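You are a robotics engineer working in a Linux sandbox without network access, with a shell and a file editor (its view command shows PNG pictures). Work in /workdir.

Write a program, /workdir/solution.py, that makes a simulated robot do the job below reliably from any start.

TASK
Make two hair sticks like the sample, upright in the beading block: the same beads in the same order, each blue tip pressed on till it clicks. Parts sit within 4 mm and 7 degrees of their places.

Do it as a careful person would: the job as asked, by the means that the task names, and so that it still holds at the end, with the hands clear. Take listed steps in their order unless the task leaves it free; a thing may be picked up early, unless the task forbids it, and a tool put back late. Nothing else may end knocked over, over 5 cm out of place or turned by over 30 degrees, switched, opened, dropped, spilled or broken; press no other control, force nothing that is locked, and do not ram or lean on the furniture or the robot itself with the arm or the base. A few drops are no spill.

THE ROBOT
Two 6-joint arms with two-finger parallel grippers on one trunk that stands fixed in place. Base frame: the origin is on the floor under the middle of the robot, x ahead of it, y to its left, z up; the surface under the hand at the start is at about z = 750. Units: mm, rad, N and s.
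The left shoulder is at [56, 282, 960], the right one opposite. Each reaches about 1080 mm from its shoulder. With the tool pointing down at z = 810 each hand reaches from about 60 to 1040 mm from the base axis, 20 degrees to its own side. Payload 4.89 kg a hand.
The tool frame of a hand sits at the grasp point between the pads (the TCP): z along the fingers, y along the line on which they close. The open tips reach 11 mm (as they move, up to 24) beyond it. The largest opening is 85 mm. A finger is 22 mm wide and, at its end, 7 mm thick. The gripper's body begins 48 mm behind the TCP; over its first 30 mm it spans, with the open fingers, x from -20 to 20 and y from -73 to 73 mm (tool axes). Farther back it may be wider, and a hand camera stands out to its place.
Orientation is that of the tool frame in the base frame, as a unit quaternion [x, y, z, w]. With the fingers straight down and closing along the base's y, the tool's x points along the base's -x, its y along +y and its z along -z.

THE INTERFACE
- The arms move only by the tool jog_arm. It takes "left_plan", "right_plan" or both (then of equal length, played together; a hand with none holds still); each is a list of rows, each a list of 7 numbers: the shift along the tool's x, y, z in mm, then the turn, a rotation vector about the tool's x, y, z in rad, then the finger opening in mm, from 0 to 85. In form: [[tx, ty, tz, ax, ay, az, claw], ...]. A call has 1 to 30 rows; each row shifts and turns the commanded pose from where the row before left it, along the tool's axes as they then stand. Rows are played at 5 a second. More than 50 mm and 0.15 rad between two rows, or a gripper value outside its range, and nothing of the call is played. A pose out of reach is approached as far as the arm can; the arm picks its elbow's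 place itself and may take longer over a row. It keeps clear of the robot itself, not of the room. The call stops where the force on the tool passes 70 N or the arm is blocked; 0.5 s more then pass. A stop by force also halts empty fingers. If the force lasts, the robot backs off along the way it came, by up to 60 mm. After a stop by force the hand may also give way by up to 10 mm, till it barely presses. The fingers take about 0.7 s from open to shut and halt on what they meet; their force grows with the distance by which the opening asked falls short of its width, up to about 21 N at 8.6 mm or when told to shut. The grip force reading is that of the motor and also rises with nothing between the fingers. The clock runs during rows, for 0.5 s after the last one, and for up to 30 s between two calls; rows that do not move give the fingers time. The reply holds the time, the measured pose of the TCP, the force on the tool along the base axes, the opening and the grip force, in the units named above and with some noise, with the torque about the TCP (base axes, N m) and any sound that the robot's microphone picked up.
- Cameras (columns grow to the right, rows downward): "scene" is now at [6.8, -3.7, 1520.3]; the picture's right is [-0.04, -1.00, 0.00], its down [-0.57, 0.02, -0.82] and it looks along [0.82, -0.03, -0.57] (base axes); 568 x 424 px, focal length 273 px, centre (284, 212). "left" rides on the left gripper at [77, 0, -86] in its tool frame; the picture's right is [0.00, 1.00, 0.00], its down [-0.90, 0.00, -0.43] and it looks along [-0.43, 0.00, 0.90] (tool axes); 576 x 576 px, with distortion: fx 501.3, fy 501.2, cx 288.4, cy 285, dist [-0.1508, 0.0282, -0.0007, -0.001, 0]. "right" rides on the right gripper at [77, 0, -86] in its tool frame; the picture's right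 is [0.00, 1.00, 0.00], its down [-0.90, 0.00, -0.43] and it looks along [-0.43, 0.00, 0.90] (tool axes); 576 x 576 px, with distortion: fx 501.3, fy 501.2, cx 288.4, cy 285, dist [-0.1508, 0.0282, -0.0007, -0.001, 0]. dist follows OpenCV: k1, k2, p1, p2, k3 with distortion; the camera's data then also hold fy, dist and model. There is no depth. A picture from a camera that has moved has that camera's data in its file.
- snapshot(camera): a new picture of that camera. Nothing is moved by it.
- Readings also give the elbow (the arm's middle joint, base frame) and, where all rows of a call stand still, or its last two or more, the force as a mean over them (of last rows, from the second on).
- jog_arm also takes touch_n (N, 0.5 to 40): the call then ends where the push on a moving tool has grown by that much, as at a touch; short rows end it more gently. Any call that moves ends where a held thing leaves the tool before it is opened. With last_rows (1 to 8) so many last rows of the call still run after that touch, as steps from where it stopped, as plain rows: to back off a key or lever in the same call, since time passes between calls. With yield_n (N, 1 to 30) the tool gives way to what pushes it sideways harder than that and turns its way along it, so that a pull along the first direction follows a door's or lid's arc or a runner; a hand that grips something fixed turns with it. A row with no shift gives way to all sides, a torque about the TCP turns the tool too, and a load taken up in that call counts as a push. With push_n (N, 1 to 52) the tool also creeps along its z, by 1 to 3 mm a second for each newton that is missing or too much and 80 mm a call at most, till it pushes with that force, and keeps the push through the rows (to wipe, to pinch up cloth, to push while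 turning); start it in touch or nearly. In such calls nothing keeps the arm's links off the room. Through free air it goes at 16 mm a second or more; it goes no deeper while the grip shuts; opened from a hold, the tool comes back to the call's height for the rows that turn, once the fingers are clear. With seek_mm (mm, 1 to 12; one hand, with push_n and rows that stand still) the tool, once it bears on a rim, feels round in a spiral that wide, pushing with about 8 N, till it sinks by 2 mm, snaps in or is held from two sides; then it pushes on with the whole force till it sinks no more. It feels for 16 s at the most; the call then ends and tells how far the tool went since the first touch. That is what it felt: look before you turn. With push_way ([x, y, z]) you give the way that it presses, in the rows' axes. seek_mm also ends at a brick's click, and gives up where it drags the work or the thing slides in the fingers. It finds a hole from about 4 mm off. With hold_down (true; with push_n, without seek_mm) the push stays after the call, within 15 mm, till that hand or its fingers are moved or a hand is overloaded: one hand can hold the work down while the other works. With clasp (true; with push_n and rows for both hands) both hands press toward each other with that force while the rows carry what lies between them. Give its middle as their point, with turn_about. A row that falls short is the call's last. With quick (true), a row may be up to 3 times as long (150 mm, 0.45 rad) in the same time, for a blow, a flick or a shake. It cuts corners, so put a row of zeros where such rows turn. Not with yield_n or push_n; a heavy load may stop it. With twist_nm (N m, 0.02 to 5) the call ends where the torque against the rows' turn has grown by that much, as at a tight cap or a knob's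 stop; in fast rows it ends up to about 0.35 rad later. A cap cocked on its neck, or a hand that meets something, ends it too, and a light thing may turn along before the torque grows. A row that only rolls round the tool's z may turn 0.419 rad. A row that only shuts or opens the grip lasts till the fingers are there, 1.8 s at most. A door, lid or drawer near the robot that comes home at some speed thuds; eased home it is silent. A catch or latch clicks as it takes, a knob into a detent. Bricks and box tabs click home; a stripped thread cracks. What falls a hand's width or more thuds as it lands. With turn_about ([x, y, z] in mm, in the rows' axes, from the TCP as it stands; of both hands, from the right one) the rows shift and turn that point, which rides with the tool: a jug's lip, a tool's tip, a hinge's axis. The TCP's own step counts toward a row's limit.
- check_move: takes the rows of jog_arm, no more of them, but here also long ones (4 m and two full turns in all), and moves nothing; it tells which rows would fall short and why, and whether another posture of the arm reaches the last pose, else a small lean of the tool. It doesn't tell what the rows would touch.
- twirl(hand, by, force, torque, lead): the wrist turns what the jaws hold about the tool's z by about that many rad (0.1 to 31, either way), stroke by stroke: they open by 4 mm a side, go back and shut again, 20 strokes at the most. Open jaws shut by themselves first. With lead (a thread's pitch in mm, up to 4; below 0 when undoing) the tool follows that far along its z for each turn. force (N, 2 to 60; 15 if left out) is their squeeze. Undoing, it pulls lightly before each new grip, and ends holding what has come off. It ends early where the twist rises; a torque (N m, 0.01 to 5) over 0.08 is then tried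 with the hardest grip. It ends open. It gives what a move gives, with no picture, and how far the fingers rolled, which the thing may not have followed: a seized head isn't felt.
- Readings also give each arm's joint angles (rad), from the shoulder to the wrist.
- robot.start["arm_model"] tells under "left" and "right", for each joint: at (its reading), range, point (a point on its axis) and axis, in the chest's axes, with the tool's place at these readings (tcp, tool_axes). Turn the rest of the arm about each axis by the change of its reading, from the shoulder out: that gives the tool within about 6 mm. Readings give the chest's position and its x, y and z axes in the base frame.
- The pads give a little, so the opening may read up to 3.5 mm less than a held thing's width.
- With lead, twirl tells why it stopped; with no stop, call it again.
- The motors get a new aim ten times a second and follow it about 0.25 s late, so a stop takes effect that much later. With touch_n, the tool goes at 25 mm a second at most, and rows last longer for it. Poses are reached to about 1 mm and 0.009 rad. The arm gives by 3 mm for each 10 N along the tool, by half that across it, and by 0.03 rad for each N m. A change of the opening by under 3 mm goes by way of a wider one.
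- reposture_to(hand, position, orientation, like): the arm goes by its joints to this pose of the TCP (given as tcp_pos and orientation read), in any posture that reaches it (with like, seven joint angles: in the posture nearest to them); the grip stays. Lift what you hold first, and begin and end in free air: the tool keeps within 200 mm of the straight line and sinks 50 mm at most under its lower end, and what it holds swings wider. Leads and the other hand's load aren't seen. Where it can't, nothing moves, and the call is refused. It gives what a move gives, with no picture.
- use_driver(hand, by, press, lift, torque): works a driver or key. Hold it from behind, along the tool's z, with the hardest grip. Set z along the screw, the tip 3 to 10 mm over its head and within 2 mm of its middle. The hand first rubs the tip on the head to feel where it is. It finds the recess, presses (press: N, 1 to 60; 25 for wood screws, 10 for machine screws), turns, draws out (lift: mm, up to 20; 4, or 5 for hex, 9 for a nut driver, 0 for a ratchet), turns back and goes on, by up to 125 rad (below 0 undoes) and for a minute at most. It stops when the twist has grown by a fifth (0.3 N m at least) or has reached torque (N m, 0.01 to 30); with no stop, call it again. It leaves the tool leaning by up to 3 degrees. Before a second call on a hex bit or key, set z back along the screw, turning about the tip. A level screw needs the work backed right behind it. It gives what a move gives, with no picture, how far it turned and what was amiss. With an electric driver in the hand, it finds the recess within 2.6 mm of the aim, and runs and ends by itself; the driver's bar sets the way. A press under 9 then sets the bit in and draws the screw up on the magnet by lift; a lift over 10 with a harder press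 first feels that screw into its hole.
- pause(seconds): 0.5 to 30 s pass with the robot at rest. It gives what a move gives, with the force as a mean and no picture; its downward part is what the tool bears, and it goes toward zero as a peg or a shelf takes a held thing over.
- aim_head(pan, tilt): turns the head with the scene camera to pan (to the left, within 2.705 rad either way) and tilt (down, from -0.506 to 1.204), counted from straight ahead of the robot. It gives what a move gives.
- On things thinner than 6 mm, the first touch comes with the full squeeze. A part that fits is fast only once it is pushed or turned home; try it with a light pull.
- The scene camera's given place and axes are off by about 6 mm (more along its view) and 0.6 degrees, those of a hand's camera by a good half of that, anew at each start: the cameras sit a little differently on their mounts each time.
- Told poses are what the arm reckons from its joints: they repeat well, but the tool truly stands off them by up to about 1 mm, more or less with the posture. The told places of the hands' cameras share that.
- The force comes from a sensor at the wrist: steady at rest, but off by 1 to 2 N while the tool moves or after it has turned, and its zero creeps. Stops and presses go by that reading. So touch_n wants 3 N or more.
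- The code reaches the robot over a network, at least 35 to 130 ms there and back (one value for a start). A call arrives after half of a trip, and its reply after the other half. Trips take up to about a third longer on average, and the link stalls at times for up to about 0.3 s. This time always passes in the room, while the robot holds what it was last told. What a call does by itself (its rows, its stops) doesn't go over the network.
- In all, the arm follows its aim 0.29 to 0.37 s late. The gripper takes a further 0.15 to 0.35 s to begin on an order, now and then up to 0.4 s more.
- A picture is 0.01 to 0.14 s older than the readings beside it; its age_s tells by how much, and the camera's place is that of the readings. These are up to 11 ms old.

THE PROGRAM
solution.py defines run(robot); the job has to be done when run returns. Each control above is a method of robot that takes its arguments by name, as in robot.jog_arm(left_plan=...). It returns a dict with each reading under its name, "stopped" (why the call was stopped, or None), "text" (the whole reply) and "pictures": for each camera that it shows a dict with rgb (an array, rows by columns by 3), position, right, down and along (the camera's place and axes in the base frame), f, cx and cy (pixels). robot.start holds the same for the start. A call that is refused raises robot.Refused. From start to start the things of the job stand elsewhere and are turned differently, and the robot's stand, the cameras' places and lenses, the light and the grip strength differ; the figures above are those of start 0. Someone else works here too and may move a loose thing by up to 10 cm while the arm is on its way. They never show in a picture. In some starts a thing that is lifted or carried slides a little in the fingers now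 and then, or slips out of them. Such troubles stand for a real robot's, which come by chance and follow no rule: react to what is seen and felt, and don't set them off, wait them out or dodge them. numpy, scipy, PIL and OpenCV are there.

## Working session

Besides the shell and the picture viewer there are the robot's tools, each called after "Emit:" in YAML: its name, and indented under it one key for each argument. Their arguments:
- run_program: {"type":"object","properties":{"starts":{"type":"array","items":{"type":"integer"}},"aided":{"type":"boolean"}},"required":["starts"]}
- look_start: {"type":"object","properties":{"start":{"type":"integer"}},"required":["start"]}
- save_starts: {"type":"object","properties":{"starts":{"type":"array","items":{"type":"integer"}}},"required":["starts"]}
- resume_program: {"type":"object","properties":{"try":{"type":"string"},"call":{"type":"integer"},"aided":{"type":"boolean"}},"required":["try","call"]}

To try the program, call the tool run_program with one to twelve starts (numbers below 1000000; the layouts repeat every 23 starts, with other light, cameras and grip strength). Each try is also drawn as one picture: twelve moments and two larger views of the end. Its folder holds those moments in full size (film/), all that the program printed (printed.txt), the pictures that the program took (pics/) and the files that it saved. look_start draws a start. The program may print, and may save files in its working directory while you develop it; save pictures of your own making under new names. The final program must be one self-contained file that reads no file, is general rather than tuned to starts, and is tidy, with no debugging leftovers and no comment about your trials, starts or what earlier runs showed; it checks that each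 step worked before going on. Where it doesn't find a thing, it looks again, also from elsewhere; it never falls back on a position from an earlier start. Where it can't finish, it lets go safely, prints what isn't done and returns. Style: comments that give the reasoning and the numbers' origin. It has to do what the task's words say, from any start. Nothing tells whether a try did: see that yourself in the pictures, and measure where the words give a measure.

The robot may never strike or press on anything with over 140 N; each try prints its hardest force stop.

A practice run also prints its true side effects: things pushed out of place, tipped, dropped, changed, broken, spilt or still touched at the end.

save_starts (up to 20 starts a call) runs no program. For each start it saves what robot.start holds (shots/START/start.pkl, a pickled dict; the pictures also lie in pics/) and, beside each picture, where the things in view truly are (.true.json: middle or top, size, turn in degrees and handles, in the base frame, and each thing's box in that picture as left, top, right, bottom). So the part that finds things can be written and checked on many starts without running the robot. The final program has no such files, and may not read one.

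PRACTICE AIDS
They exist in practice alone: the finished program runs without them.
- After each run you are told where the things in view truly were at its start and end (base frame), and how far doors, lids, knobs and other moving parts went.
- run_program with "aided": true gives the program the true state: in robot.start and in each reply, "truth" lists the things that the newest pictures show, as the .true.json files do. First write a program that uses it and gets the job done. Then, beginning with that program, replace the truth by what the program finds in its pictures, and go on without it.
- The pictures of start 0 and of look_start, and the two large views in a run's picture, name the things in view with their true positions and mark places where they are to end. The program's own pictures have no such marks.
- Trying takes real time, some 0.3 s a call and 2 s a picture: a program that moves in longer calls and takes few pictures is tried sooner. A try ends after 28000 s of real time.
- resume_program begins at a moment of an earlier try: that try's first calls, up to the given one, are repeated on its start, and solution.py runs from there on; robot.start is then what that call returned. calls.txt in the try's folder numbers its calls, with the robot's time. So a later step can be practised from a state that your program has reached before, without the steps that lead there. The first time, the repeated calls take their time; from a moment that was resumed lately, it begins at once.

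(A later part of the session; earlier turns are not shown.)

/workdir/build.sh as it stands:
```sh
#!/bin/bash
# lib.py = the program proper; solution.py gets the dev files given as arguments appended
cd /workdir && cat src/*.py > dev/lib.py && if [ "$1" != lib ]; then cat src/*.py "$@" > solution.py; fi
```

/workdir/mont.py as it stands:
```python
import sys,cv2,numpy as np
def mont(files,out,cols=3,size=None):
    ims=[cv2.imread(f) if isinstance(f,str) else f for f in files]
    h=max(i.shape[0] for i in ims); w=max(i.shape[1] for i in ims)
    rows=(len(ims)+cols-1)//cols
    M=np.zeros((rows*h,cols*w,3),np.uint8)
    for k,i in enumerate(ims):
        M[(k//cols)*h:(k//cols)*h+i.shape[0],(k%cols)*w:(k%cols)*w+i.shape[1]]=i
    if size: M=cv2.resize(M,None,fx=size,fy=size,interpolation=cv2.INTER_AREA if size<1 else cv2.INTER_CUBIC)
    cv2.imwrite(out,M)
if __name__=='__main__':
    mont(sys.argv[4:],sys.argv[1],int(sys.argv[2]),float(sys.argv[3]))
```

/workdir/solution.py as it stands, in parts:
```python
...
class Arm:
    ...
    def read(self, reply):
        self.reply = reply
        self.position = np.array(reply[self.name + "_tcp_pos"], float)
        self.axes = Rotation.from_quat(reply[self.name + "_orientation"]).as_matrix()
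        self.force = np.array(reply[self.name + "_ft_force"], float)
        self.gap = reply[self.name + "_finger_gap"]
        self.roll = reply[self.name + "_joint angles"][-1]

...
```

```bash
cd /workdir && cat src/a_head.py src/b_hand.py src/g_arm.py
```

```text
"""Make two beaded hair sticks like the sample, upright in the beading block.

1. Find the block, and calibrate each hand camera on the block's two holes.
2. Photograph the table: loose parts, the sample's order of beads, what stands about.
3. Stand the sticks in the holes, thread the beads, press the tips on till they snap.
4. Check both sticks against the sample.

The pins lie at the edge of the arms' reach, so the tool nearly always leans.
Every grasp is chosen together with the pose in which the thing is put in
place. One arm works while the other waits at its side.

Units are mm, rad and N, in the base frame unless said otherwise. A pose is a
position and a 3 x 3 matrix whose columns are the tool's axes.
"""
import copy
import itertools
from dataclasses import dataclass, field, replace
from functools import cached_property

import cv2
import numpy as np
from scipy.optimize import least_squares
from scipy.spatial import KDTree
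from scipy.spatial.transform import Rotation

UP = np.array([0.0, 0.0, 1.0])
DEG = np.pi / 180

# ---------------------------------------------------------------------------
# The things' sizes, measured in close pictures. Their places are always seen.
# ---------------------------------------------------------------------------
TABLE_Z = 750.0
BOARD_Z = TABLE_Z + 8
BLOCK_Z = BOARD_Z + 52
HOLE_PITCH = 80.0
HOLE_DEPTH = 44.0
HOLE_RIMS = [(7.0, 0.0), (4.6, 3.0)]  # radius and depth of the countersink's two edges

# Along a stick, from its wooden point to the end of its brass pin.
COLLAR_END = 110.0
STICK_LENGTH = 169.0
STACK_Z = BLOCK_Z - HOLE_DEPTH + COLLAR_END  # where a standing stick's first bead rests
PIN_Z = BLOCK_Z - HOLE_DEPTH + STICK_LENGTH


class Setback(Exception):
    """A step did not work out. The caller may look again and retry."""


class Missing(Setback):
    """A part is nowhere to be found, so retrying is of no use."""


# ---------------------------------------------------------------------------
# Geometry. Most functions take single vectors as well as stacks of them.
# ---------------------------------------------------------------------------
def norm(v):
    return np.linalg.norm(v, axis=-1)


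def unit(v):
    v = np.asarray(v, float)
    return v / np.maximum(norm(v), 1e-9)[..., None]


def dot(a, b):
    return (a * b).sum(-1)


def across(v, axis):
    """The unit vector nearest to v that is square to a unit axis."""
    return unit(v - dot(v, axis)[..., None] * axis)


def heading(angle):
    return np.stack([np.cos(angle), np.sin(angle), np.zeros_like(angle)], -1)


def at_height(point, z):
    return np.array([point[0], point[1], z], float)


def turn(rotvec):
    return Rotation.from_rotvec(rotvec).as_matrix()


def rotvec(matrix):
    return Rotation.from_matrix(matrix).as_rotvec()


def tool_axes(closing, lean):
    """Tool axes with the fingers closing along `closing`.

    At lean 0 the fingers point as far down as they can. A positive lean brings
    the camera above the fingers, a negative one under the hand.
    """
    down = across(-UP, closing)
    lean = np.asarray(lean)[..., None]
    z = np.cos(lean) * down + np.sin(lean) * np.cross(closing, down)
    y = np.broadcast_to(closing, z.shape)
    return np.stack([np.cross(y, z), y, z], -1)


def grid(*values):
    """All combinations of the values, as one flat array for each argument."""
    return [m.ravel() for m in np.meshgrid(*values, indexing="ij")]


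# ---------------------------------------------------------------------------
# The hand's shape, in the tool frame
# ---------------------------------------------------------------------------
OPEN = 85.0
SLACK = 12.0  # how much wider than a part the fingers open round it
PAD_HALF_WIDTH = 11.0
CAMERA_PLACE = np.array([77.0, 0.0, -86.0])
CAMERA_AXES = unit([[0, 1, 0], [-0.902, 0, -0.431], [-0.431, 0, 0.902]])  # right, down, along


def finger_reach(gap):
    """How far the fingers end beyond the TCP: 11 open, 24 shut, on a 57.5 mm link."""
    return np.sqrt(57.5 ** 2 - (gap / 2 - 5.7) ** 2) - 33.0


def hand_boxes(gap):
    """Boxes (x, y and z range) round the fingertips, and round the rest of the hand."""
    end, inner = finger_reach(gap), gap / 2

    def pair(half_width, thickness, start, stop):
        return [((-half_width, half_width), (side * inner, side * (inner + thickness)),
                 (end - start, end - stop)) for side in (1, -1)]

    tips = pair(PAD_HALF_WIDTH, 7.5, 38, 0) + pair(8, 14, 38, 5)  # pads, their backing
    wide = 62 + 0.14 * gap  # across the knuckles
    rest = pair(20, 16, 62, 37)  # inner links
    rest += pair(14, min(37, wide - inner), 52, 40) + pair(14, min(46, wide - inner), 68, 52)  # outer links
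    rest += [((-14, 14), (-wide, wide), (-80, end - 68)),  # knuckles
             ((-20, 20), (-44, 44), (-80, end - 62)),  # palm
             ((-55, 42), (-44, 44), (-150, -80)),  # motor housing
             ((40, 98), (-16, 16), (-125, -80)),  # camera on its bracket
             ((-48, 48), (-48, 48), (-290, -150))]  # last wrist link
    return tips, rest


def box_points(boxes, spacing):
    """Points on the faces of boxes."""
    clouds = []
    for box in boxes:
        points = np.stack(grid(*[np.linspace(a, b, int(abs(b - a) / spacing) + 2) for a, b in box]), -1)
        clouds.append(points[np.isclose(points[:, :, None], box).any((1, 2))])
    return np.concatenate(clouds)


def hand_points(*gaps, fingertips=True):
    """Points all over the hand, with the fingers at each of some gaps."""
    boxes = [hand_boxes(gap) for gap in gaps]
    clouds = [box_points(rest, 16) for _, rest in boxes] + [box_points(tips, 10) for tips, _ in boxes if fingertips]
    return np.unique(np.concatenate(clouds), axis=0)


def placed(points, position, axes):
    """Tool-frame points in the base frame, for one pose or a stack of poses."""
    return position[..., None, :] + points @ np.swapaxes(axes, -1, -2)


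# ---------------------------------------------------------------------------
# The arms
# ---------------------------------------------------------------------------
# Link lengths, from robot.start["arm_model"].
UPPER_ARM, FOREARM, WRIST_OFFSET, WRIST_LINK, HAND_LENGTH = 425.0, 392.0, 134.0, 100.0, 242.0
STRETCH_LIMIT = UPPER_ARM + FOREARM - 8  # leaves the elbow bent by 16 degrees
ROLL_LIMIT = 3.0  # the last joint ends at 3.054
ROW_SHIFT, ROW_TURN = 30.0, 0.13  # a row may shift by 50 and turn by 0.15
CARRY_SHIFT = 10.0  # 50 mm/s: a round thing that is dropped keeps the hand's speed, and the table has no rim


@dataclass
class Posture:
    """How an arm stands for a stack of tool poses."""
    reachable: np.ndarray
    stretch: np.ndarray  # distance from the shoulder to the first wrist joint
    roll: np.ndarray  # angle of the last joint
    balls: np.ndarray  # centres of balls that enclose the arm, from the fingers to the elbow

    # The forearm's housing reaches some 85 mm past the first wrist joint.
    RADII = np.array([55, 80, 30, 60, 65, 65, 90, 65, 65, 65, 80])
    BEYOND_HAND = slice(5, 9)


class Arm:
    """One arm with its hand and camera."""

    def __init__(self, robot, name):
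        self.robot, self.name = robot, name
        self.side = 1 if name == "left" else -1
        self.shoulder = np.add(robot.start["chest position"], robot.start["arm_model"][name]["point"][0])
        self.other = None
        self.mount = np.zeros(6)  # see View.set_mount
        self.balance = np.ones(3)  # gains that take out the camera's colour cast
        self.held = None  # the Part in the fingers, in the tool frame
        self.read(robot.start)
        self.aim = self.position, self.axes  # rows count from the commanded pose
        self.claw = min(self.gap, OPEN)

    def read(self, reply):
        self.reply = reply
        self.position = np.array(reply[self.name + "_tcp_pos"], float)
        self.axes = Rotation.from_quat(reply[self.name + "_orientation"]).as_matrix()
        self.force = np.array(reply[self.name + "_ft_force"], float)
        self.gap = reply[self.name + "_finger_gap"]
        self.roll = reply[self.name + "_joint angles"][-1]

    @property
    def shut(self):
        """Whether the fingers have closed on nothing; even the 5 mm pin keeps them farther apart."""
        return self.gap < 1.4

    def look(self):
        picture = self.robot.snapshot(camera=self.name)["pictures"][self.name]
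        return View(picture, self)

    # Kinematics and clearance, for stacks of poses.

    def wrist(self, positions, pointing):
        """The wrist's centre, the normal of the arm's plane and the wrist link's direction."""
        centre = positions - HAND_LENGTH * pointing
        out = centre - self.shoulder
        aside = np.arcsin(np.minimum(WRIST_OFFSET / norm(out[..., :2]), 1))
        normal = heading(np.arctan2(out[..., 1], out[..., 0]) + self.side * aside + np.pi / 2)
        return centre, normal, np.cross(across(pointing, normal), normal)

    def posture(self, positions, axes):
        x, z = axes[..., 0], axes[..., 2]
        centre, normal, link = self.wrist(positions, z)
        inner = centre - WRIST_LINK * link
        outer = inner + self.side * WRIST_OFFSET * normal
        stretch = norm(outer - self.shoulder)
        line = unit(outer - self.shoulder)
        along = (stretch ** 2 + UPPER_ARM ** 2 - FOREARM ** 2) / (2 * stretch)
        rise = np.sqrt(np.maximum(UPPER_ARM ** 2 - along ** 2, 0))
        elbow = self.shoulder + along[..., None] * line + rise[..., None] * across(UP, line)
        roll = np.arctan2(self.side * dot(np.cross(link, x), z), -dot(link, x))
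        # The wrist is singular where the tool points along the plane's normal.
        reachable = ((stretch < STRETCH_LIMIT) & (stretch > 220) & (abs(roll) < ROLL_LIMIT)
                     & (abs(dot(z, normal)) < np.cos(20 * DEG)))
        balls = [positions - 15 * z, positions - 70 * z, positions + 82 * x - 97 * z, positions - 160 * z,
                 centre, inner] + [outer + t * (elbow - outer) for t in (0, 0.25, 0.5, 0.75, 1)]
        return Posture(reachable, stretch, roll, np.stack(balls, -2))

    def rolled(self, positions, pointing, roll):
        """The tool axes that go with a direction of the fingers and an angle of the last joint."""
        link = self.wrist(positions, pointing)[2]
        roll = np.asarray(roll)[..., None]
        x = self.side * np.sin(roll) * np.cross(pointing, link) - np.cos(roll) * link
        return np.stack([x, np.cross(pointing, x), pointing], -1)

    def can_stand(self, terrain, positions, axes, hand, margin, alone=True):
        """Which poses the arm reaches with `margin` mm to spare; if `alone`, once the other has parked."""
        posture = self.posture(positions, axes)
        others = self.other.posture(*(self.other.parking if alone else self.other.aim)).balls
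        apart = norm(posture.balls[:, :, None] - others) - Posture.RADII[:, None] - Posture.RADII
        good = posture.reachable & (apart.min((1, 2)) > margin)
        dip, round_about = grid(np.array([25, 50, 70, 88]) * DEG, np.arange(0, 360, 24) * DEG)
        underside = heading(round_about) * np.cos(dip)[:, None] - UP * np.sin(dip)[:, None]
        links = Posture.BEYOND_HAND
        for some in np.array_split(np.flatnonzero(good), good.sum() // 300 + 1):  # bounds the memory
            arm = posture.balls[some, links, None] + Posture.RADII[links, None, None] * underside
            room = np.minimum(terrain.headroom(placed(hand, positions[some], axes[some]), margin).min(1),
                              terrain.headroom(arm, 12).min((1, 2)))
            good[some] = room > margin / 2
        return good

    # Moving.

    def play(self, poses, **options):
        """Move through poses, one to a row. Returns why the arm stopped early, or None."""
        for first in range(0, len(poses), 30):
            rows = []
            position, axes = self.aim
            for to_position, to_axes in poses[first:first + 30]:
                row = [*(axes.T @ (to_position - position)), *rotvec(axes.T @ to_axes), self.claw]
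                rows.append([float(value) for value in row])
                position, axes = to_position, to_axes
            try:
                self.read(self.robot.jog_arm(**{self.name + "_plan": rows}, **options))
            except self.robot.Refused as refusal:
                raise Setback(f"a move was refused: {refusal}") from refusal
            if self.reply["stopped"]:
                self.aim = self.position, self.axes
                return self.reply["stopped"]
            self.aim = position, axes
        return None

    def line(self, position, axes=None, step=20.0, **options):
        """Move straight to a pose, `step` mm to a row. Returns as play does."""
        start, start_axes = self.aim
        swing = np.zeros(3) if axes is None else rotvec(start_axes.T @ axes)
        rows = int(max(norm(position - start) / step, norm(swing) / ROW_TURN)) + 1
        return self.play([(start + (position - start) * t, start_axes @ turn(swing * t))
                          for t in np.arange(1, rows + 1) / rows], **options)

    def settle(self, rows=1):
        """Stand still, so that the lagging arm arrives and a picture fits its readings."""
        self.play([self.aim] * rows)

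    def set_claw(self, opening):
        self.claw = float(opening)
        self.settle(2)

    def sweep(self, corners, shift_step, turn_step):
        """Poses, a step apart, along straight legs between corners (position, finger direction, roll).

        The last joint's angle is interpolated rather than the orientation, so
        the wrist takes the way round that stays within its range. Each leg
        ends with a still row, or the lagging arm would cut the corner.
        """
        legs = []
        for (p0, z0, roll0), (p1, z1, roll1) in zip(corners, corners[1:]):
            # Moving sideways swings the arm, and the tool with it: 1 rad in 350 mm at the most.
            swing = abs(roll1 - roll0) + 1.3 * np.arccos(np.clip(z0 @ z1, -1, 1)) + norm(p1 - p0) / 350
            rows = int(max(norm(p1 - p0) / shift_step, swing / turn_step)) + 1
            t = np.minimum(np.arange(1, rows + 2) / rows, 1)[:, None]
            positions = p0 + (p1 - p0) * t
            legs.append((positions, self.rolled(positions, unit(z0 + (z1 - z0) * t),
                                                roll0 + (roll1 - roll0) * t[:, 0])))
        return np.concatenate([p for p, _ in legs]), np.concatenate([a for _, a in legs])

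    def ways(self, ends):
        """Ways between two corners: straight, or over the top at some level."""
        ways = [ends]
        levels = np.arange(min(p[2] for p, _, _ in ends), 1100, 45)
        for level, back, back_at_end, rise in itertools.product(levels, (0, 70, 160), (0, 70, 160), (0, 1)):
            # Drawing back toward the shoulder gains reach, and room to turn the hand in.
            sides = []
            for (p, z, roll), pull in zip(ends, (back, back_at_end)):
                high = at_height(p, max(level, p[2]))
                sides.append([(high if rise else p, z, roll),
                              (high + pull * across(self.shoulder - p, UP), z, roll)])
            ways.append([ends[0], *sides[0], *sides[1][::-1], ends[1]])
        return [[b for a, b in zip([None] + way, way) if a is None or norm(b[0] - a[0]) > 0 or b[1] is not a[1]]
                for way in ways]

    @staticmethod
    def detours(ends):
        """Ways that swerve and tilt the hand at random, for ends that are hemmed in at the edge of the reach."""
        dice = np.random.default_rng(0)
        return [[ends[0], *[(at_height(p + dice.normal(0, 40, 3), max(level, p[2])),
                             unit(z + dice.normal(0, 0.25, 3)), roll) for p, z, roll in ends], ends[1]]
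                for level in dice.uniform(BLOCK_Z + 60, 1100, 600)]

    @property
    def bulk(self):
        """Points on the hand and on what it holds."""
        return np.concatenate([hand_points(self.gap)] + ([self.held.surface[::5]] if self.held else []))

    def get_clear(self, terrain):
        """Rise out of a tight spot. At the edge of the reach, draw back along the fingers instead."""
        position, axes = self.aim
        poses = []
        while len(poses) < 12 and not self.can_stand(terrain, position[None], axes[None], self.bulk, 4)[0]:
            steps = position + 12 * np.array([UP, -axes[:, 2], -across(axes[:, 2], UP)])
            reachable = self.posture(steps, np.array([axes] * 3)).reachable
            if not reachable.any():
                break
            position = steps[np.argmax(reachable)]
            poses.append((position, axes))
        self.play(poses)

    def is_free(self, terrain, corners, hand, margins):
        """Whether a way is free. Its ends may lie close to things; the margins grow away from them."""
        positions, turns = self.sweep(corners, ROW_SHIFT / 3, ROW_TURN / 3)
        if not self.posture(positions, turns).reachable.all():
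            return False
        distances, plumb = [], []
        for position, axes in (self.aim, (positions[-1], turns[-1])):
            way, swing = positions - position, abs(turns - axes).max((1, 2))
            distances.append(norm(way) + 100 * swing)
            plumb.append((norm(way[:, :2]) < 0.5) & (way[:, 2] > 0) & (swing < 0.01))
        zones = np.where(np.any(plumb, 0), -1, np.digitize(np.min(distances, 0), (20, 60)))
        return all(self.can_stand(terrain, positions[zones == zone][::stride], turns[zones == zone][::stride],
                                  hand, margin, alone=False).all()
                   for stride in (5, 1) for zone, margin in enumerate(margins))

    def find_way(self, terrain, position, axes):
        """The corners of a short free way to a pose, a roomy one if there is one."""
        ends = [(p, a[:, 2], float(self.posture(p, a).roll)) for p, a in (self.aim, (position, axes))]
        hand = self.bulk
        for ways, margins in itertools.product((self.ways, self.detours), ((3, 12, 24), (1, 6, 8))):
            for way in sorted(ways(ends), key=lambda way: sum(norm(b[0] - a[0]) for a, b in zip(way, way[1:]))):
                if self.is_free(terrain, way, hand, margins):
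                    return way
        raise Setback(f"the {self.name} arm has no free way to {position.round()}")

    def travel(self, terrain, position, axes, claw=None):
        """Go to a pose through free air. To keep the hand slim on the way, the fingers close first or open last."""
        self.get_clear(terrain)
        if claw is not None and claw < self.claw:
            self.set_claw(claw)
        corners = self.find_way(terrain, position, axes)
        stopped = self.play(list(zip(*self.sweep(corners, CARRY_SHIFT if self.held else ROW_SHIFT, ROW_TURN))))
        if stopped or norm(self.position - position) > 7:
            self.aim = self.position, self.axes
            raise Setback(f"the {self.name} arm did not arrive: {stopped or 'it fell short'}")
        # Each arrival scatters by half a mm. Following a third of it removes only the lasting part.
        self.aim = position + (self.position - position) / 3, axes @ turn(rotvec(axes.T @ self.axes) / 3)
        if claw is not None and claw > self.claw:
            self.set_claw(claw)

    @property
    def parking(self):
        """A pose in front of the shoulder, high above the table and out of the other arm's way."""
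        position = self.shoulder + (400, 0, 130)
        return position, self.rolled(position, unit([0.3, 0, -1]), np.clip(self.roll, -2.8, 2.8))

    @property
    def parked(self):
        return norm(self.position - self.parking[0]) < 8

    def outlooks(self, terrain, target, distance, axes, spread=0.0):
        """Of a stack of tool axes, those with which the camera can face a target, and the tool's positions.

        With a spread each has three positions, that far round the line of sight.
        """
        ring = heading(np.array([30, 150, 270]) * DEG) * spread if spread else np.zeros((1, 3))
        positions = placed(-CAMERA_PLACE - (distance * UP - ring) @ CAMERA_AXES, target, axes)
        for k in range(len(ring)):
            good = self.can_stand(terrain, positions[:, k], axes, hand_points(OPEN, 25), 14)
            positions, axes = positions[good], axes[good]
        return positions, axes

    def viewpoint(self, terrain, target, distance, spread, wanted=-UP):
        """Where best to take three pictures of a target, looking along `wanted`: (cost, positions, axes)."""
        facing, lean = grid(np.arange(0, 360, 10) * DEG, np.arange(-54, 67, 8) * DEG)
        positions, axes = self.outlooks(terrain, target, distance, tool_axes(heading(facing), lean), spread)
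        if not len(axes):
            return np.inf, None, None
        blocked = terrain.hides(target, positions + (axes @ CAMERA_PLACE)[:, None], 28, 12).sum(1)
        cost = (4 * np.arccos(np.clip(axes @ CAMERA_AXES[2] @ wanted, -1, 1)) ** 2 + blocked
                + self.effort(positions[:, 0], axes))
        best = np.argmin(cost)
        return cost[best], positions[best], axes[best]

    def effort(self, positions, axes):
        """A small cost for poses that need a long roll of the wrist, or lie near the joints' limits."""
        posture = self.posture(positions, axes)
        return (0.1 * abs(posture.roll - self.roll) + np.maximum(abs(posture.roll) - 2.6, 0)
                + np.maximum(posture.stretch - 740, 0) / 120)
```

```bash
cd /workdir && cat src/j_job.py
```

```text
# ---------------------------------------------------------------------------
# Handling the parts
# ---------------------------------------------------------------------------
TOUCH = 4.0  # N; the force reading is off by up to 2 N while the tool moves
FAINT = 0.8  # clarity: a thing that is there gets 1 to 3, an empty place 0.3 or less
SNAP, HARDEST_PRESS = 10.0, 28.0  # N: what a tip needs to go on, and what it gets at the most


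def check_hold(arm):
    if arm.shut:
        raise Setback(f"the {arm.held.kind.name} has slipped out of the fingers")


def is_held_well(seen, expected):
    """Whether a bead or tip has neither rolled in the fingers nor come to hang off the pads' edge."""
    return seen.axis @ expected.axis > np.cos(20 * DEG) and abs(seen.centre[0]) < PAD_HALF_WIDTH + 3.5


def let_go(arm):
    arm.held = None
    arm.set_claw(arm.gap + SLACK)


def take_hold(bench, part, station, terrain):
    """Close the fingers on a part that is meant for a station. Returns the grasp."""
    kind = part.kind
    grasp = plan_grasp(bench.arms, terrain, part, station, bench.terrain(without=station))
    if grasp is None:
        part.credit = 0.21  # so that its twin, if there is one, is tried next
        raise Setback(f"there is no room to grip the {kind.name} at {part.centre.round()}")
    arm = grasp.arm
    bench.park(arm.other)
    arm.travel(bench.terrain(), grasp.above, grasp.axes, grasp.opening)
    # A last look: it may have been moved meanwhile, and from here the camera's errors matter least.
    view = arm.look()
    seen = part if terrain.hides(part.surface, view.place, 14, 0).mean() > 0.15 else refind(part, view)
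    shift = seen.centre - part.centre
    if (seen.credit < 0.15 and seen.clarity < FAINT) or norm(shift) > 3.5 + bench.setbacks / 2:
        raise Setback(f"the {kind.name} is no longer where it was")
    part.tried += (grasp.axes[:, 1],)
    grasp.position = target = grasp.position + shift
    up = unit(grasp.above - target)
    if arm.line(target + 5 * up, step=4, touch_n=TOUCH) or arm.line(target, step=1.2, touch_n=TOUCH):
        if (arm.position - target) @ up > 2:
            arm.line(grasp.above)
            raise Setback(f"the fingers met something above the {kind.name}")
        arm.line(arm.position + up)  # they grazed the ground, and need room to close
    centre = in_tool(seen, arm.position, arm.axes).centre * (1, 0, 1)  # the fingers will centre it
    arm.set_claw(0)
    gap = arm.gap
    if not -3.5 < gap - grasp.width < 2:  # the pads give by up to 3.5 mm
        arm.set_claw(grasp.opening)
        arm.line(grasp.above)
        raise Setback(f"the fingers closed to {gap:.1f} mm, which is not the {kind.name}")
    arm.held = replace(grasp.held, centre=centre)
    return grasp


def pick(bench, part, station):
    """Take a part off the table and lift it a little. True if it can go in place as it is held."""
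    grasp = take_hold(bench, part, station, bench.terrain(without=part))
    arm = grasp.arm
    bench.loose.remove(part)
    arm.line(grasp.above, step=10)
    check_hold(arm)
    seen = fit_held(arm.held, [arm.look()])
    if seen.clarity > FAINT and part.kind is not STICK and not is_held_well(seen, arm.held):
        arm.held = seen
        return False
    return grasp.final


def set_down(bench):
    """Put the held part on a free spot of the board."""
    arm, terrain = bench.holder, bench.terrain()
    seen = fit_held(arm.held, [arm.look()])
    if seen.clarity > FAINT:
        arm.held = seen
    position, axes = plan_set_down(arm, terrain, bench.free_spots(arm, terrain))
    arm.travel(terrain, position + Grasp.LIFT * UP, axes)
    if not arm.line(position + 4 * UP, step=4, touch_n=TOUCH):
        arm.line(position - 2 * UP, step=0.8, touch_n=TOUCH)
    check_hold(arm)
    held = arm.held
    bench.loose.append(Part(held.kind, arm.position + arm.axes @ held.centre, arm.axes @ held.axis, 9, 1))
    let_go(arm)
    arm.line(position + Grasp.LIFT * UP)


def sight_mouth(station, views):
    """Where pictures show a station's hole, or the end of its pin."""
    if not station.built:
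        holes, clarities = zip(*[fit_hole(view, station.hole) for view in views])
        if min(clarities) < 0.5 or norm(holes[0] - holes[-1]) > 3:
            raise Setback("the hole is not to be seen")
        return np.mean(holes, 0)
    pin, _ = fit_pin(views, station.hole, station.beads)
    if pin.clarity < FAINT:
        raise Setback("the pin is not to be seen")
    return pin.at(PIN_END.length / 2)


def line_up(bench, station):
    """Bring the held part upright to just above a station. Returns the mouth and how deep the hand can go."""
    arm, terrain, round_about = bench.holder, bench.terrain(), bench.terrain(without=station)
    name = arm.held.kind.name
    plan = plan_delivery(arm, round_about, station, arm.held)
    if plan is None:
        raise Setback(f"the {name} cannot be brought to its place as it is held")
    # Part and mouth are seen in the same pictures, with the tool turned as it will
    # stay, so the errors of the camera and of the arm cancel.
    views = []
    for lookout in sorted(plan.lookouts, key=lambda lookout: norm(lookout - arm.position)):
        arm.travel(terrain, lookout, plan.axes)
        views.append(arm.look())
    mouth = sight_mouth(station, views)
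    hover = 3 if station.built else 9  # any lower, a stick's point would be lost against the dark hole
    for tolerance in (0.8, 0.8, 1.1, 1.4):  # mm; the countersinks catch twice as much
        check_hold(arm)
        seen = fit_held(arm.held, views[-1:])
        if seen.clarity < FAINT:
            raise Setback(f"the {name} is not clearly seen in the fingers")
        arm.held = seen
        axes = arm.aim[1]
        upright = (axes @ seen.axis)[2] > np.cos(tolerance * (1.6 if seen.kind is STICK else 5) * DEG)
        axes = axes if upright else righted(axes, seen)
        position = over(mouth, axes, seen)
        if upright and norm((position - arm.aim[0])[:2]) < tolerance:
            return mouth, plan.depth
        ends = position + np.outer([12, 3 - plan.depth], UP)
        if not arm.can_stand(round_about, ends, np.array([axes] * 2), hand_points(arm.gap + SLACK), 3).all():
            raise Setback(f"the {name} has slid too far in the fingers")
        arm.line(ends[0], axes, step=12)
        arm.line(position + hover * UP, step=4, touch_n=TOUCH)
        views.append(arm.look())
    raise Setback(f"the {name} keeps sliding in the fingers")


def lower(arm, mouth, depth, step, touch=TOUCH):
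    """Lower the held part until it is `depth` past a mouth or meets something. Returns how far it got."""
    level = over(mouth, arm.axes, arm.held)
    arm.line(level - depth * UP, step=step, touch_n=touch)
    return level[2] - arm.position[2]


def slide_in(arm, mouth, depth):
    """Lower the held stick into a hole, or the held bead down a pin. True if it went in."""
    reached = lower(arm, mouth, 11, 1.0)
    if reached > 9:
        reached = lower(arm, mouth, depth, 3.0)
    return reached > (25 if arm.held.kind is STICK else 8)  # from there its own weight takes it home


def press_home(arm, setbacks):
    """Press the held tip down until it has snapped on and bears on the beads. True if it has."""
    hardest = min(SNAP + 4 + 2 * setbacks, HARDEST_PRESS)  # gently at first: pressed hard, a caught tip skids off
    free, snapped = arm.force, False
    start = touched = arm.position[2]
    # The arm and the wrist give by some 6 mm for each 10 N, so the aim must go well past the seat.
    for _ in range(18):
        arm.line(arm.aim[0] - 1.5 * UP, step=0.8)
        push = arm.force - free
        touched = arm.position[2] if push[2] < 3 else touched
        snapped |= any(sound in arm.reply["text"] for sound in ("snap", "click"))
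        skidded = norm(push[:2]) > 4.5 or start - arm.position[2] > 15  # twice the way to the seat
        if push[2] > (SNAP if snapped else hardest) or skidded or arm.shut:
            break
    sunk = touched - arm.position[2]  # 7 to 8 mm to the seat, about 1 if it has caught on the pin's end
    arm.line(arm.position)  # takes the load off
    return snapped or (sunk > 6 and not skidded)


def press_again(bench, station, tip):
    """Take hold of a tip that sits on its pin without having snapped on, and press it home."""
    terrain = bench.terrain(without=station)
    terrain.add(station.hole, tip.bottom, 13)
    grasp = take_hold(bench, tip, station, terrain)
    press_home(grasp.arm, bench.setbacks + 1)
    let_go(grasp.arm)
    grasp.arm.line(grasp.above, step=10)


def put_in_place(bench, station):
    """Put the held part on a station and let go of it."""
    arm = bench.holder
    kind = arm.held.kind
    mouth, depth = line_up(bench, station)
    clear = over(mouth + 14 * UP, arm.axes, arm.held)
    if kind is TIP:
        lower(arm, mouth, -1, 1.0)
        went_well = press_home(arm, bench.setbacks)
    else:
        went_well = slide_in(arm, mouth, min(depth, station.depth - 2))
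    if went_well or arm.shut:
        station.in_doubt = True
        let_go(arm)
    arm.line(clear, step=10)
    if arm.held:
        raise Setback(f"the {kind.name} did not go in place")


def has_arrived(bench, station, kind):
    """Whether pictures show a part of a kind in place, on top of what a station had before."""
    top = at_height(station.hole, PIN_Z)
    views = bench.side_views(top)
    if kind is TIP:
        return fit_upright_tip(views, top).genuine
    pin, last = fit_pin(views, station.hole, station.beads + [kind] * (kind in BEADS))
    if kind is STICK:
        return pin.clarity > FAINT
    # The bare pin gives a missing bead a clarity of up to 1.3, and the bead beneath can pass for its dots.
    # So its colour must show too, unless that is white, which the grey board shares.
    return last.clarity > 1.6 and (kind.colour is WHITE or judged(last, views).credit > 0.1)


def compare_with_sample(bench, station):
    """Check a stick that has just got its tip. A tip that is not home is pressed again."""
    top = at_height(station.hole, bench.sample[2])
    tip, beads = read_stick(bench.side_views(top), top)
    if tip.centre[2] > top[2] + 3:  # a loose tip rests 5 mm above its seat; the pictures are good to 2
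        press_again(bench, station, tip)
        raise Setback("the blue tip stood higher than the sample's")
    if beads != station.beads:
        raise Setback("the beads are seen as: " + ", ".join(kind.name for kind in beads))


# ---------------------------------------------------------------------------
# The job
# ---------------------------------------------------------------------------
def insist(bench, tries, step, *arguments):
    """Carry out a step, with some more tries after setbacks."""
    for attempt in range(1, tries + 1):
        try:
            outcome = step(*arguments)
            bench.setbacks = 0
            return outcome
        except Setback as setback:
            bench.setbacks += 1
            if attempt == tries or isinstance(setback, Missing):
                raise
            print(f"Trying again: {setback}.")


def note_loss(bench):
    """If a part has slipped out of the fingers, open them and look where it fell."""
    arm = bench.holder
    if arm and arm.shut:
        kind, place = arm.held.kind, arm.position
        for station in bench.stations:  # it may have dropped right in place
            station.in_doubt |= norm((station.hole - place)[:2]) < 30
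        let_go(arm)
        bench.look_round(place, kind)


def add(bench, station, kind):
    """Get a part of a kind and put it on a station, going on from whatever an earlier try has left."""
    note_loss(bench)
    if bench.holder and bench.setbacks % 2 == 0:  # this hold keeps failing
        set_down(bench)
    if not (station.in_doubt and has_arrived(bench, station, kind)):
        station.in_doubt = False
        for _ in range(4):
            if not bench.holder and not pick(bench, bench.locate(kind), station):
                set_down(bench)
        if not bench.holder:
            raise Setback(f"the {kind.name} does not come to lie well")
        put_in_place(bench, station)
        if not has_arrived(bench, station, kind):
            raise Setback(f"the {kind.name} is not seen in its place")
    if kind is TIP:
        compare_with_sample(bench, station)
    station.built.append(kind)
    station.in_doubt = False


def empty_hands(bench):
    note_loss(bench)
    if bench.holder:
        set_down(bench)


def bring_forward(bench):
    """Move those parts into the open that standing sticks would shut in."""
    station = Station(bench.stations[0].hole, [STICK])
    settled = [part for part in bench.loose if part.kind is STICK]
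    behind = bench.on_jig(50, 0)
    empty_hands(bench)
    if bench.setbacks:  # what was moved or dropped may have come to lie just there
        bench.take_stock(bench.photograph(behind, 370, 35), BEADS + [TIP])
    for _ in range(20):
        if bench.holder:
            set_down(bench)
            settled.append(bench.loose[-1])
        guess = next((part for part in bench.loose if part not in settled and norm(part.centre - behind) < 140), None)
        if guess is None:
            return
        settled.append(guess)
        grasp = plan_grasp(bench.arms, bench.terrain(without=guess, finished=True), guess, station, bench.terrain())
        if not (grasp and grasp.cost < 2) and (part := bench.examine(guess)):
            pick(bench, part, station)


def make_sticks(bench):
    """Do the job as far as it can be done. Returns what is not done, and why."""
    insist(bench, 3, bench.set_up)
    insist(bench, 3, bench.survey)
    insist(bench, 3, bench.find_sample)
    order = insist(bench, 4, bench.read_sample)
    print("The sample, from the collar up:", ", ".join(kind.name for kind in order))
    try:
        insist(bench, 6, bring_forward, bench)
    except Setback as setback:
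        print(f"Going on: {setback}.")
    steps = [(station, STICK) for station in bench.stations]
    steps += itertools.product(bench.stations, order + [TIP])
    undone = {}
    for station, kind in steps:
        if station.name not in undone:  # one stick's trouble does not hold up the other
            try:
                insist(bench, 3, empty_hands, bench)
                insist(bench, 10, add, bench, station, kind)
            except Setback as setback:
                undone[station.name] = setback
    return undone


def run(robot):
    bench = Bench(robot)
    try:
        undone = make_sticks(bench)
    except Setback as setback:
        undone = {"both hair sticks": setback}
    endings = {"emptying the hands": (empty_hands, bench)}
    endings.update({f"parking the {arm.name} arm": (bench.park, arm) for arm in bench.arms})
    for what, ending in endings.items():
        try:
            insist(bench, 3, *ending)
        except Setback as setback:
            undone[what] = setback
    for what, why in undone.items():
        print(f"Not done: {what}: {why}.")
    if not undone:
        print("Both hair sticks stand finished in the block.")
```

```bash
cd /workdir && cat src/i_bench.py; python3 dev/ends.py 'runs/024_*' ; cat dev/ends.py
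```

```text
# ---------------------------------------------------------------------------
# What is where on the table
# ---------------------------------------------------------------------------
# The jig as boxes round the block's centre: ranges away from the robot and along the block, and the top.
JIG = ([((-160, 90), (-230, 230), BOARD_Z), ((-30, 30), (-70, 70), BLOCK_Z),
        ((-39, 39), (-21, 21), BOARD_Z + 10), ((-21, 21), (-79, 79), BOARD_Z + 10)]  # cleats
       + [((x - 13, x + 13), (y - 4.5, y + 4.5), BOARD_Z + 17) for x in (-130, -83) for y in (-1, 49)])  # rests
SAFE_Z = 965.0  # nothing stands taller than a finished stick on its stand
UNSEEN_Z = 870.0  # what no picture covers is taken to be as tall as a cup
# Where the cameras look, relative to the block, and from how far.
OVERVIEW = [(-330, 400, 600), (-40, 300, 450), (-350, 0, 600), (-110, 0, 420), (50, 30, 370),
            (-40, -280, 450), (-330, -400, 600)]


class Bench:
    """The robot's knowledge of the table, and the looking that keeps it fresh."""

    def __init__(self, robot):
        self.arms = left, right = Arm(robot, "left"), Arm(robot, "right")
        left.other, right.other = right, left
        self.stations = []
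        self.loose = []  # parts seen lying about; some may prove to be look-alikes
        self.let_downs = []  # supposed parts that a close look did not bear out
        self.clutter = np.zeros((0, 3))  # points on all other things
        self.unseen = np.ones(Terrain.SHAPE, bool)
        self.sample = None  # the centre of the sample's tip
        self.jig = Terrain(TABLE_Z)
        self.setbacks = 0  # since the last step that went well

    @property
    def holder(self):
        return next((arm for arm in self.arms if arm.held), None)

    def on_jig(self, away, along, z=TABLE_Z):
        """Base-frame points from coordinates round the block's centre."""
        right, left = (station.hole for station in self.stations)
        lengthwise = across(left - right, UP)
        return (at_height((left + right) / 2, z) + np.multiply.outer(along, lengthwise)
                + np.multiply.outer(away, np.cross(lengthwise, UP)))

    def terrain(self, without=None, finished=False):
        """All obstacles but one part or station; with `finished`, as if both sticks stood complete."""
        if self.sample is None:
            return Terrain(SAFE_Z)
        terrain = Terrain(np.maximum(self.jig.heights, self.unseen * UNSEEN_Z))
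        terrain.scatter(self.clutter, 1)
        # Glass and cloth show up only in patches, so tall things get a wide berth.
        strange = (self.clutter[:, 2] > BLOCK_Z) & (norm((self.clutter - self.sample)[:, :2]) > 45)
        terrain.scatter(self.clutter[strange], 15)
        terrain.add(self.sample, self.sample[2] + 12, 14)
        for part in self.loose:
            if part is not without and part.credit > 0.2 and not (finished and part.kind is STICK):
                terrain.add(part.surface, part.top, 1)
        for station in self.stations:
            full = finished or station.in_doubt or TIP in station.built
            if station is not without and (station.built or full):
                terrain.add(station.hole, PIN_Z + 16 * full, 8)
                terrain.add(station.hole, PIN_Z - (8 if full else station.depth), 13 + 5 * finished)
        return terrain

    def park(self, arm):
        if not arm.parked:
            arm.travel(self.terrain(), *arm.parking)

    def photograph(self, target, distance, spread, wanted=-UP, failures=0):
        """Three pictures of a target, by the arm that is better placed; from farther off where need be."""
        terrain = self.terrain()
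        failures += self.setbacks
        if failures:  # look from elsewhere, and from another side each time
            wanted = unit(wanted + 0.3 * heading(2.4 * failures))
        options = []
        for farther in (1, 1.3, 1.7):
            for arm in self.arms:
                cost, positions, axes = arm.viewpoint(terrain, target, distance * farther, spread * farther, wanted)
                cost += 0.3 * arm.parked + 2 * (farther - 1) - arm.side * target[1] / 600
                options.append((cost, arm, positions, axes))
            cost, arm, positions, axes = min(options, key=lambda option: option[0])
            if cost < 1:
                break
        if positions is None:
            raise Setback(f"no camera can get a view of {target.round()}")
        self.park(arm.other)
        views = []
        for position in positions:
            arm.travel(terrain, position, axes, OPEN)
            views.append(arm.look())
        return views

    # The first look round.

    def find_block(self):
        """The block's holes, roughly, from high above the table."""
        for x, y in itertools.product((620, 720, 480), (60, -200, 300)):
            arm = self.arms[y < 0]
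            self.park(arm.other)
            arm.travel(self.terrain(), np.array([x, y, 1060.0]), tool_axes(np.array([0.0, 1, 0]), 0), OPEN)
            holes = see_holes(arm.look())
            if holes is not None:
                return holes
        raise Setback("the beading block is not to be seen")

    def calibrate(self, arm, middle):
        """Calibrate an arm's camera by rolling it about its line of sight to the block. Returns the holes."""
        terrain = self.terrain()
        outward = across(middle - arm.shoulder, UP)
        swerve, slant, roll = np.radians(grid((-30, 0, 30), range(14, 45, 10), range(0, 360, 15)))
        sight = np.sin(slant)[:, None] * (turn(np.outer(swerve, UP)) @ outward) - np.outer(np.cos(slant), UP)
        right = across(heading(roll), sight)
        choices = np.stack([right, np.cross(sight, right), sight], -1) @ CAMERA_AXES
        poses = []
        for distance, count in ((330, 4), (460, 2)):  # two distances tell a turned camera from a shifted one
            positions, axes = arm.outlooks(terrain, middle, distance + 15 * self.setbacks, choices)
            rolls = arm.posture(positions[:, 0], axes).roll
            for wanted in np.linspace(-2.4, 2.4, count) * count / 4 if len(axes) else []:
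                best = np.argmin(abs(rolls - wanted) + 3 * (axes @ CAMERA_AXES[2])[:, 2])
                poses.append((rolls[best], positions[best, 0], axes[best]))
        self.park(arm.other)
        seen = []
        for _, position, axes in sorted(poses, key=lambda pose: pose[0]):
            arm.travel(terrain, position, axes, OPEN)
            view = arm.look()
            holes = see_holes(view)
            if holes is not None:
                seen.append((view, holes))
        if len(seen) < 3:
            raise Setback(f"the {arm.name} camera does not see the block's holes well")
        mount, holes, misfit = solve_mount(seen)
        if misfit > 0.5:
            raise Setback(f"the {arm.name} camera's pictures of the block do not agree")
        wood = np.median([view.colours(np.linspace(*holes, 12)[2:-2], 2) for view, _ in seen], (0, 1))
        arm.mount, arm.balance = mount, arm.balance * LIGHT_WOOD * wood[1] / wood
        return holes

    def set_up(self):
        middle = self.find_block().mean(0)
        holes = np.mean([self.calibrate(arm, middle) for arm in self.arms], 0)
        self.stations = [Station(at_height(hole, BLOCK_Z), name=f"the {side} hair stick")
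                         for hole, side in zip(holes, ("right", "left"))]
        for away, along, top in JIG:
            self.jig.add(self.on_jig(*grid(away, along)), top)

    def mark_seen(self, views):
        x, y = np.indices(Terrain.SHAPE)[:, ::10, ::10] + Terrain.CORNER[:, None, None] + 5
        table = np.stack([x, y, np.full_like(x, TABLE_Z)], -1)
        self.unseen &= ~np.all([view.shows(table) for view in views], 0).repeat(10, 0).repeat(10, 1)

    def cover(self, target, distance):
        views = self.photograph(target, distance, 35)
        self.take_stock(views, BEADS + [TIP, STICK])
        self.clutter = np.concatenate([self.clutter, relief(views, self.jig, SAFE_Z)])
        self.mark_seen(views)

    def survey(self):
        """Photograph the table round the block: the loose parts, and all that is in the way."""
        for away, along, distance in OVERVIEW[::-1]:
            self.cover(self.on_jig(away, along), distance)
        # The fingers hide two corners of each picture; fill in what they hid on and round the board.
        work_area = self.on_jig(*grid(np.arange(-250, 151, 25), np.arange(-350, 351, 25)))
        for _ in range(4):
            gaps = work_area[self.unseen[self.jig.cells(work_area)]]
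            if len(gaps):
                self.cover(gaps[np.argmax((norm(gaps[:, None] - gaps) < 120).sum(1))], 370)
        self.clutter = self.off_parts(self.clutter, 9)

    def find_sample(self):
        """The sample has the only tip that stands high up. It is sought over the board's quarters, then beyond."""
        for along, away in itertools.product((130, -130, 330, -330), (40, -160)):
            views = self.photograph(self.on_jig(away, along, STACK_Z), 330, 35)
            tips = [fit_upright_tip([view for view in views if view.shows(spot)] or views, spot)
                    for spot in sightings(TIP, views, STACK_Z + 10, SAFE_Z)]
            if any(tip.genuine for tip in tips):
                self.sample = max(tips, key=lambda tip: tip.promise).centre
                return
        raise Setback("the sample is not to be seen")

    def side_views(self, top):
        """Pictures of an upright stick's upper half."""
        return self.photograph(top - 30 * UP, 210, 25, unit(across(top, UP) - 0.6 * UP))

    def read_sample(self):
        """The sample's beads from the collar up."""
        tip, beads = read_stick(self.side_views(self.sample), self.sample)
        if abs(tip.bottom - sum(kind.length for kind in beads) - STACK_Z) > 4:
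            raise Setback("the sample's beads are not all to be made out")
        self.sample = tip.centre
        return beads

    # Keeping track of the loose parts.

    def take_stock(self, views, kinds):
        """Note what may be loose parts in pictures from afar."""
        for kind in kinds:
            for part in loose_parts(kind, views, self.jig, False):
                if kind is not STICK:  # from afar its height is vague: slide it along the line of sight to the ground
                    sight = part.centre - np.mean([view.place for view in views], 0)
                    part.centre = part.centre - sight / sight[2] * np.clip(self.room_under(part), -12, 12)
                self.note(part)

    def note(self, part):
        """Keep the best sighting of each thing, but none of what has three times proved to be no part."""
        same = [other for other in self.loose if other.overlaps(part)]
        if part.credit > 0.15 and all(other.promise < part.promise for other in same) and self.doubts(part) < 3:
            self.loose = [other for other in self.loose if other not in same] + [part]

    def doubts(self, part):
        return sum(other.overlaps(part) for other in self.let_downs)

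    def room_under(self, part):
        return self.jig.headroom(at_height(part.centre, part.bottom), 1)

    def can_rest(self, part):
        """Whether a supposed part neither floats nor is sunk in the table or the jig."""
        room = self.jig.headroom(part.surface, 1)
        return part.bottom > TABLE_Z - 4 and room.min() < 14 and np.median(room) > -1

    def look_round(self, place, kind, distance=370, wanted=-UP):
        self.take_stock(self.photograph(at_height(place, TABLE_Z), distance, 35, wanted), [kind])

    def off_parts(self, points, margin):
        """Of the points found by matching, those that are not on parts; their own shapes stand in for these."""
        parts, halos = Terrain(TABLE_Z), Terrain(TABLE_Z)
        for part in self.loose:
            if part.credit > 0.2:
                parts.add(part.surface, part.top + 9, margin)
                halos.add(part.surface, part.top + 1, margin + 3 + 2 * self.setbacks)
        points = points[parts.headroom(points, 0) > 0]
        numbers = clusters(points)  # a bright edge gets a halo of specks; a real thing reaches farther out
        return points[np.isin(numbers, numbers[halos.headroom(points, 0) > 0])]

    def examine(self, guess):
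        """Look closely where a part should be. Returns it as it now lies, or None."""
        kind = guess.kind
        try:
            views = self.photograph(guess.at(kind.grip / 2), 240 if kind is STICK else 185, 42,
                                    failures=self.doubts(guess))
        finally:  # even if it cannot be looked at, the next try goes to another guess
            self.loose.remove(guess)
        parts = [part for part in loose_parts(kind, views, self.jig, True) if part.genuine and self.can_rest(part)]
        part = max((part for part in parts if part.overlaps(guess)), key=lambda part: part.clarity, default=None)
        for seen in parts:
            self.note(seen)
        if part is None:
            self.let_downs.append(guess)
            if guess.promise > 0.5:  # it was there, so it has been moved or has rolled off
                self.look_round(guess.centre, kind)
            return None
        if kind is not STICK and (abs(part.axis[2]) if kind in BEADS else part.axis[2]) > np.cos(11 * DEG):
            part.axis = UP  # so nearly upright that it must stand on its face
        room = self.room_under(part)
        if -4 < room < 2:  # it rests on the ground, whose height is known better than its own
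            part.centre = part.centre - room * UP
        part.tried = guess.tried
        self.map_surroundings(part, views)
        return part

    def map_surroundings(self, part, views):
        """Replace what is known of a part's neighbourhood by what close pictures show."""
        def close(points):
            return (norm((points - part.centre)[:, :2]) < 55) & np.all([view.shows(points) for view in views], 0)

        if self.setbacks:  # a false or stale sighting may be what is in the way
            neighbours = [other for other in self.loose if other is not part and close(other.surface).any()]
            self.loose = [other for other in self.loose if other not in neighbours]
            self.take_stock(views, dict.fromkeys(other.kind for other in neighbours))
        self.loose = [other for other in self.loose if not other.overlaps(part)] + [part]
        self.mark_seen(views)
        fresh = relief(views, self.jig, BLOCK_Z + 10)
        stale = close(self.clutter) & (self.clutter[:, 2] < BLOCK_Z)
        self.clutter = self.off_parts(np.concatenate([self.clutter[~stale], fresh[fresh[:, 2] < BLOCK_Z]]), 5)
        if part.kind is not STICK and self.setbacks < 2:  # it is a guess, and may be what leaves no room
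            self.clutter = np.concatenate([self.clutter, hidden_stretches(self.clutter, part)])

    def locate(self, kind):
        """A loose part of a kind, freshly measured. If none is where it was, the table is searched anew."""
        searches = [(self.on_jig(away, along), kind, distance, unit([0, slant, -1]))
                    for slant in (0, 0.35, -0.35)  # from above, then from both sides
                    for away, along, distance in sorted(OVERVIEW, key=lambda view: view[2])]
        while searches:
            guesses = [part for part in self.loose if part.kind is kind]
            if not guesses:
                self.look_round(*searches.pop(0))
                continue
            guess = max(guesses, key=lambda part: part.promise)
            if kind is STICK:  # the one beside the block goes first, while nothing stands in the hand's way
                guess = min(guesses, key=lambda part: (part.promise < guess.promise / 4,
                                                       norm(part.centre - self.on_jig(0, 0))))
            if part := self.examine(guess):
                return part
        raise Missing(f"no loose {kind.name} is to be seen")

    def free_spots(self, arm, terrain):
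        """Roomy places on the board to set a thing down, the nearest to an arm first."""
        spots = self.on_jig(*grid(np.arange(-135, -20, 15), np.arange(-205, 206, 15)), BOARD_Z)
        room = cv2.distanceTransform((terrain.heights < BOARD_Z + 1).astype(np.uint8), cv2.DIST_L2, 5)
        room = room[terrain.cells(spots)]
        order = np.argsort(norm(spots - arm.position) / 12 + norm(spots - arm.shoulder) / 12 - np.minimum(room, 55))
        return spots[order[room[order] > 28]][::3]


# ends.py GLOB : the program's own last picture of each try (the inspection of the second stick)
import sys,glob,cv2
sys.path.insert(0,'/workdir')
from mont import mont
ims=[]
for run in sorted(glob.glob('/workdir/runs/'+sys.argv[1])):
    f=sorted(glob.glob(run+'/pics/*.png'),key=lambda f:int(f.split('/')[-1].split('_')[0]))[-2]
    im=cv2.resize(cv2.imread(f)[60:476,60:516],None,fx=.72,fy=.72,interpolation=cv2.INTER_AREA); cv2.putText(im,run.split('/')[-1],(3,14),0,.5,(0,255,255)); ims.append(im)
mont(ims,'/tmp/m.png',4)Traceback (most recent call last):
  File "/workdir/dev/ends.py", line 9, in <module>
    mont(ims,'/tmp/m.png',4)
    ~~~~^^^^^^^^^^^^^^^^^^^^
  File "/workdir/mont.py", line 4, in mont
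    h=max(i.shape[0] for i in ims); w=max(i.shape[1] for i in ims)
ValueError: max() iterable argument is empty
```

```bash
cd /workdir && python3 dev/ends.py '024_*' && ./build.sh && wc -l solution.py && python3 -c "import ast;ast.parse(open('solution.py').read())" && grep -n "open(\|pickle\|imwrite" solution.py; cp solution.py /tmp/solution_024_tidy.py
```

```text
2078 solution.py
```

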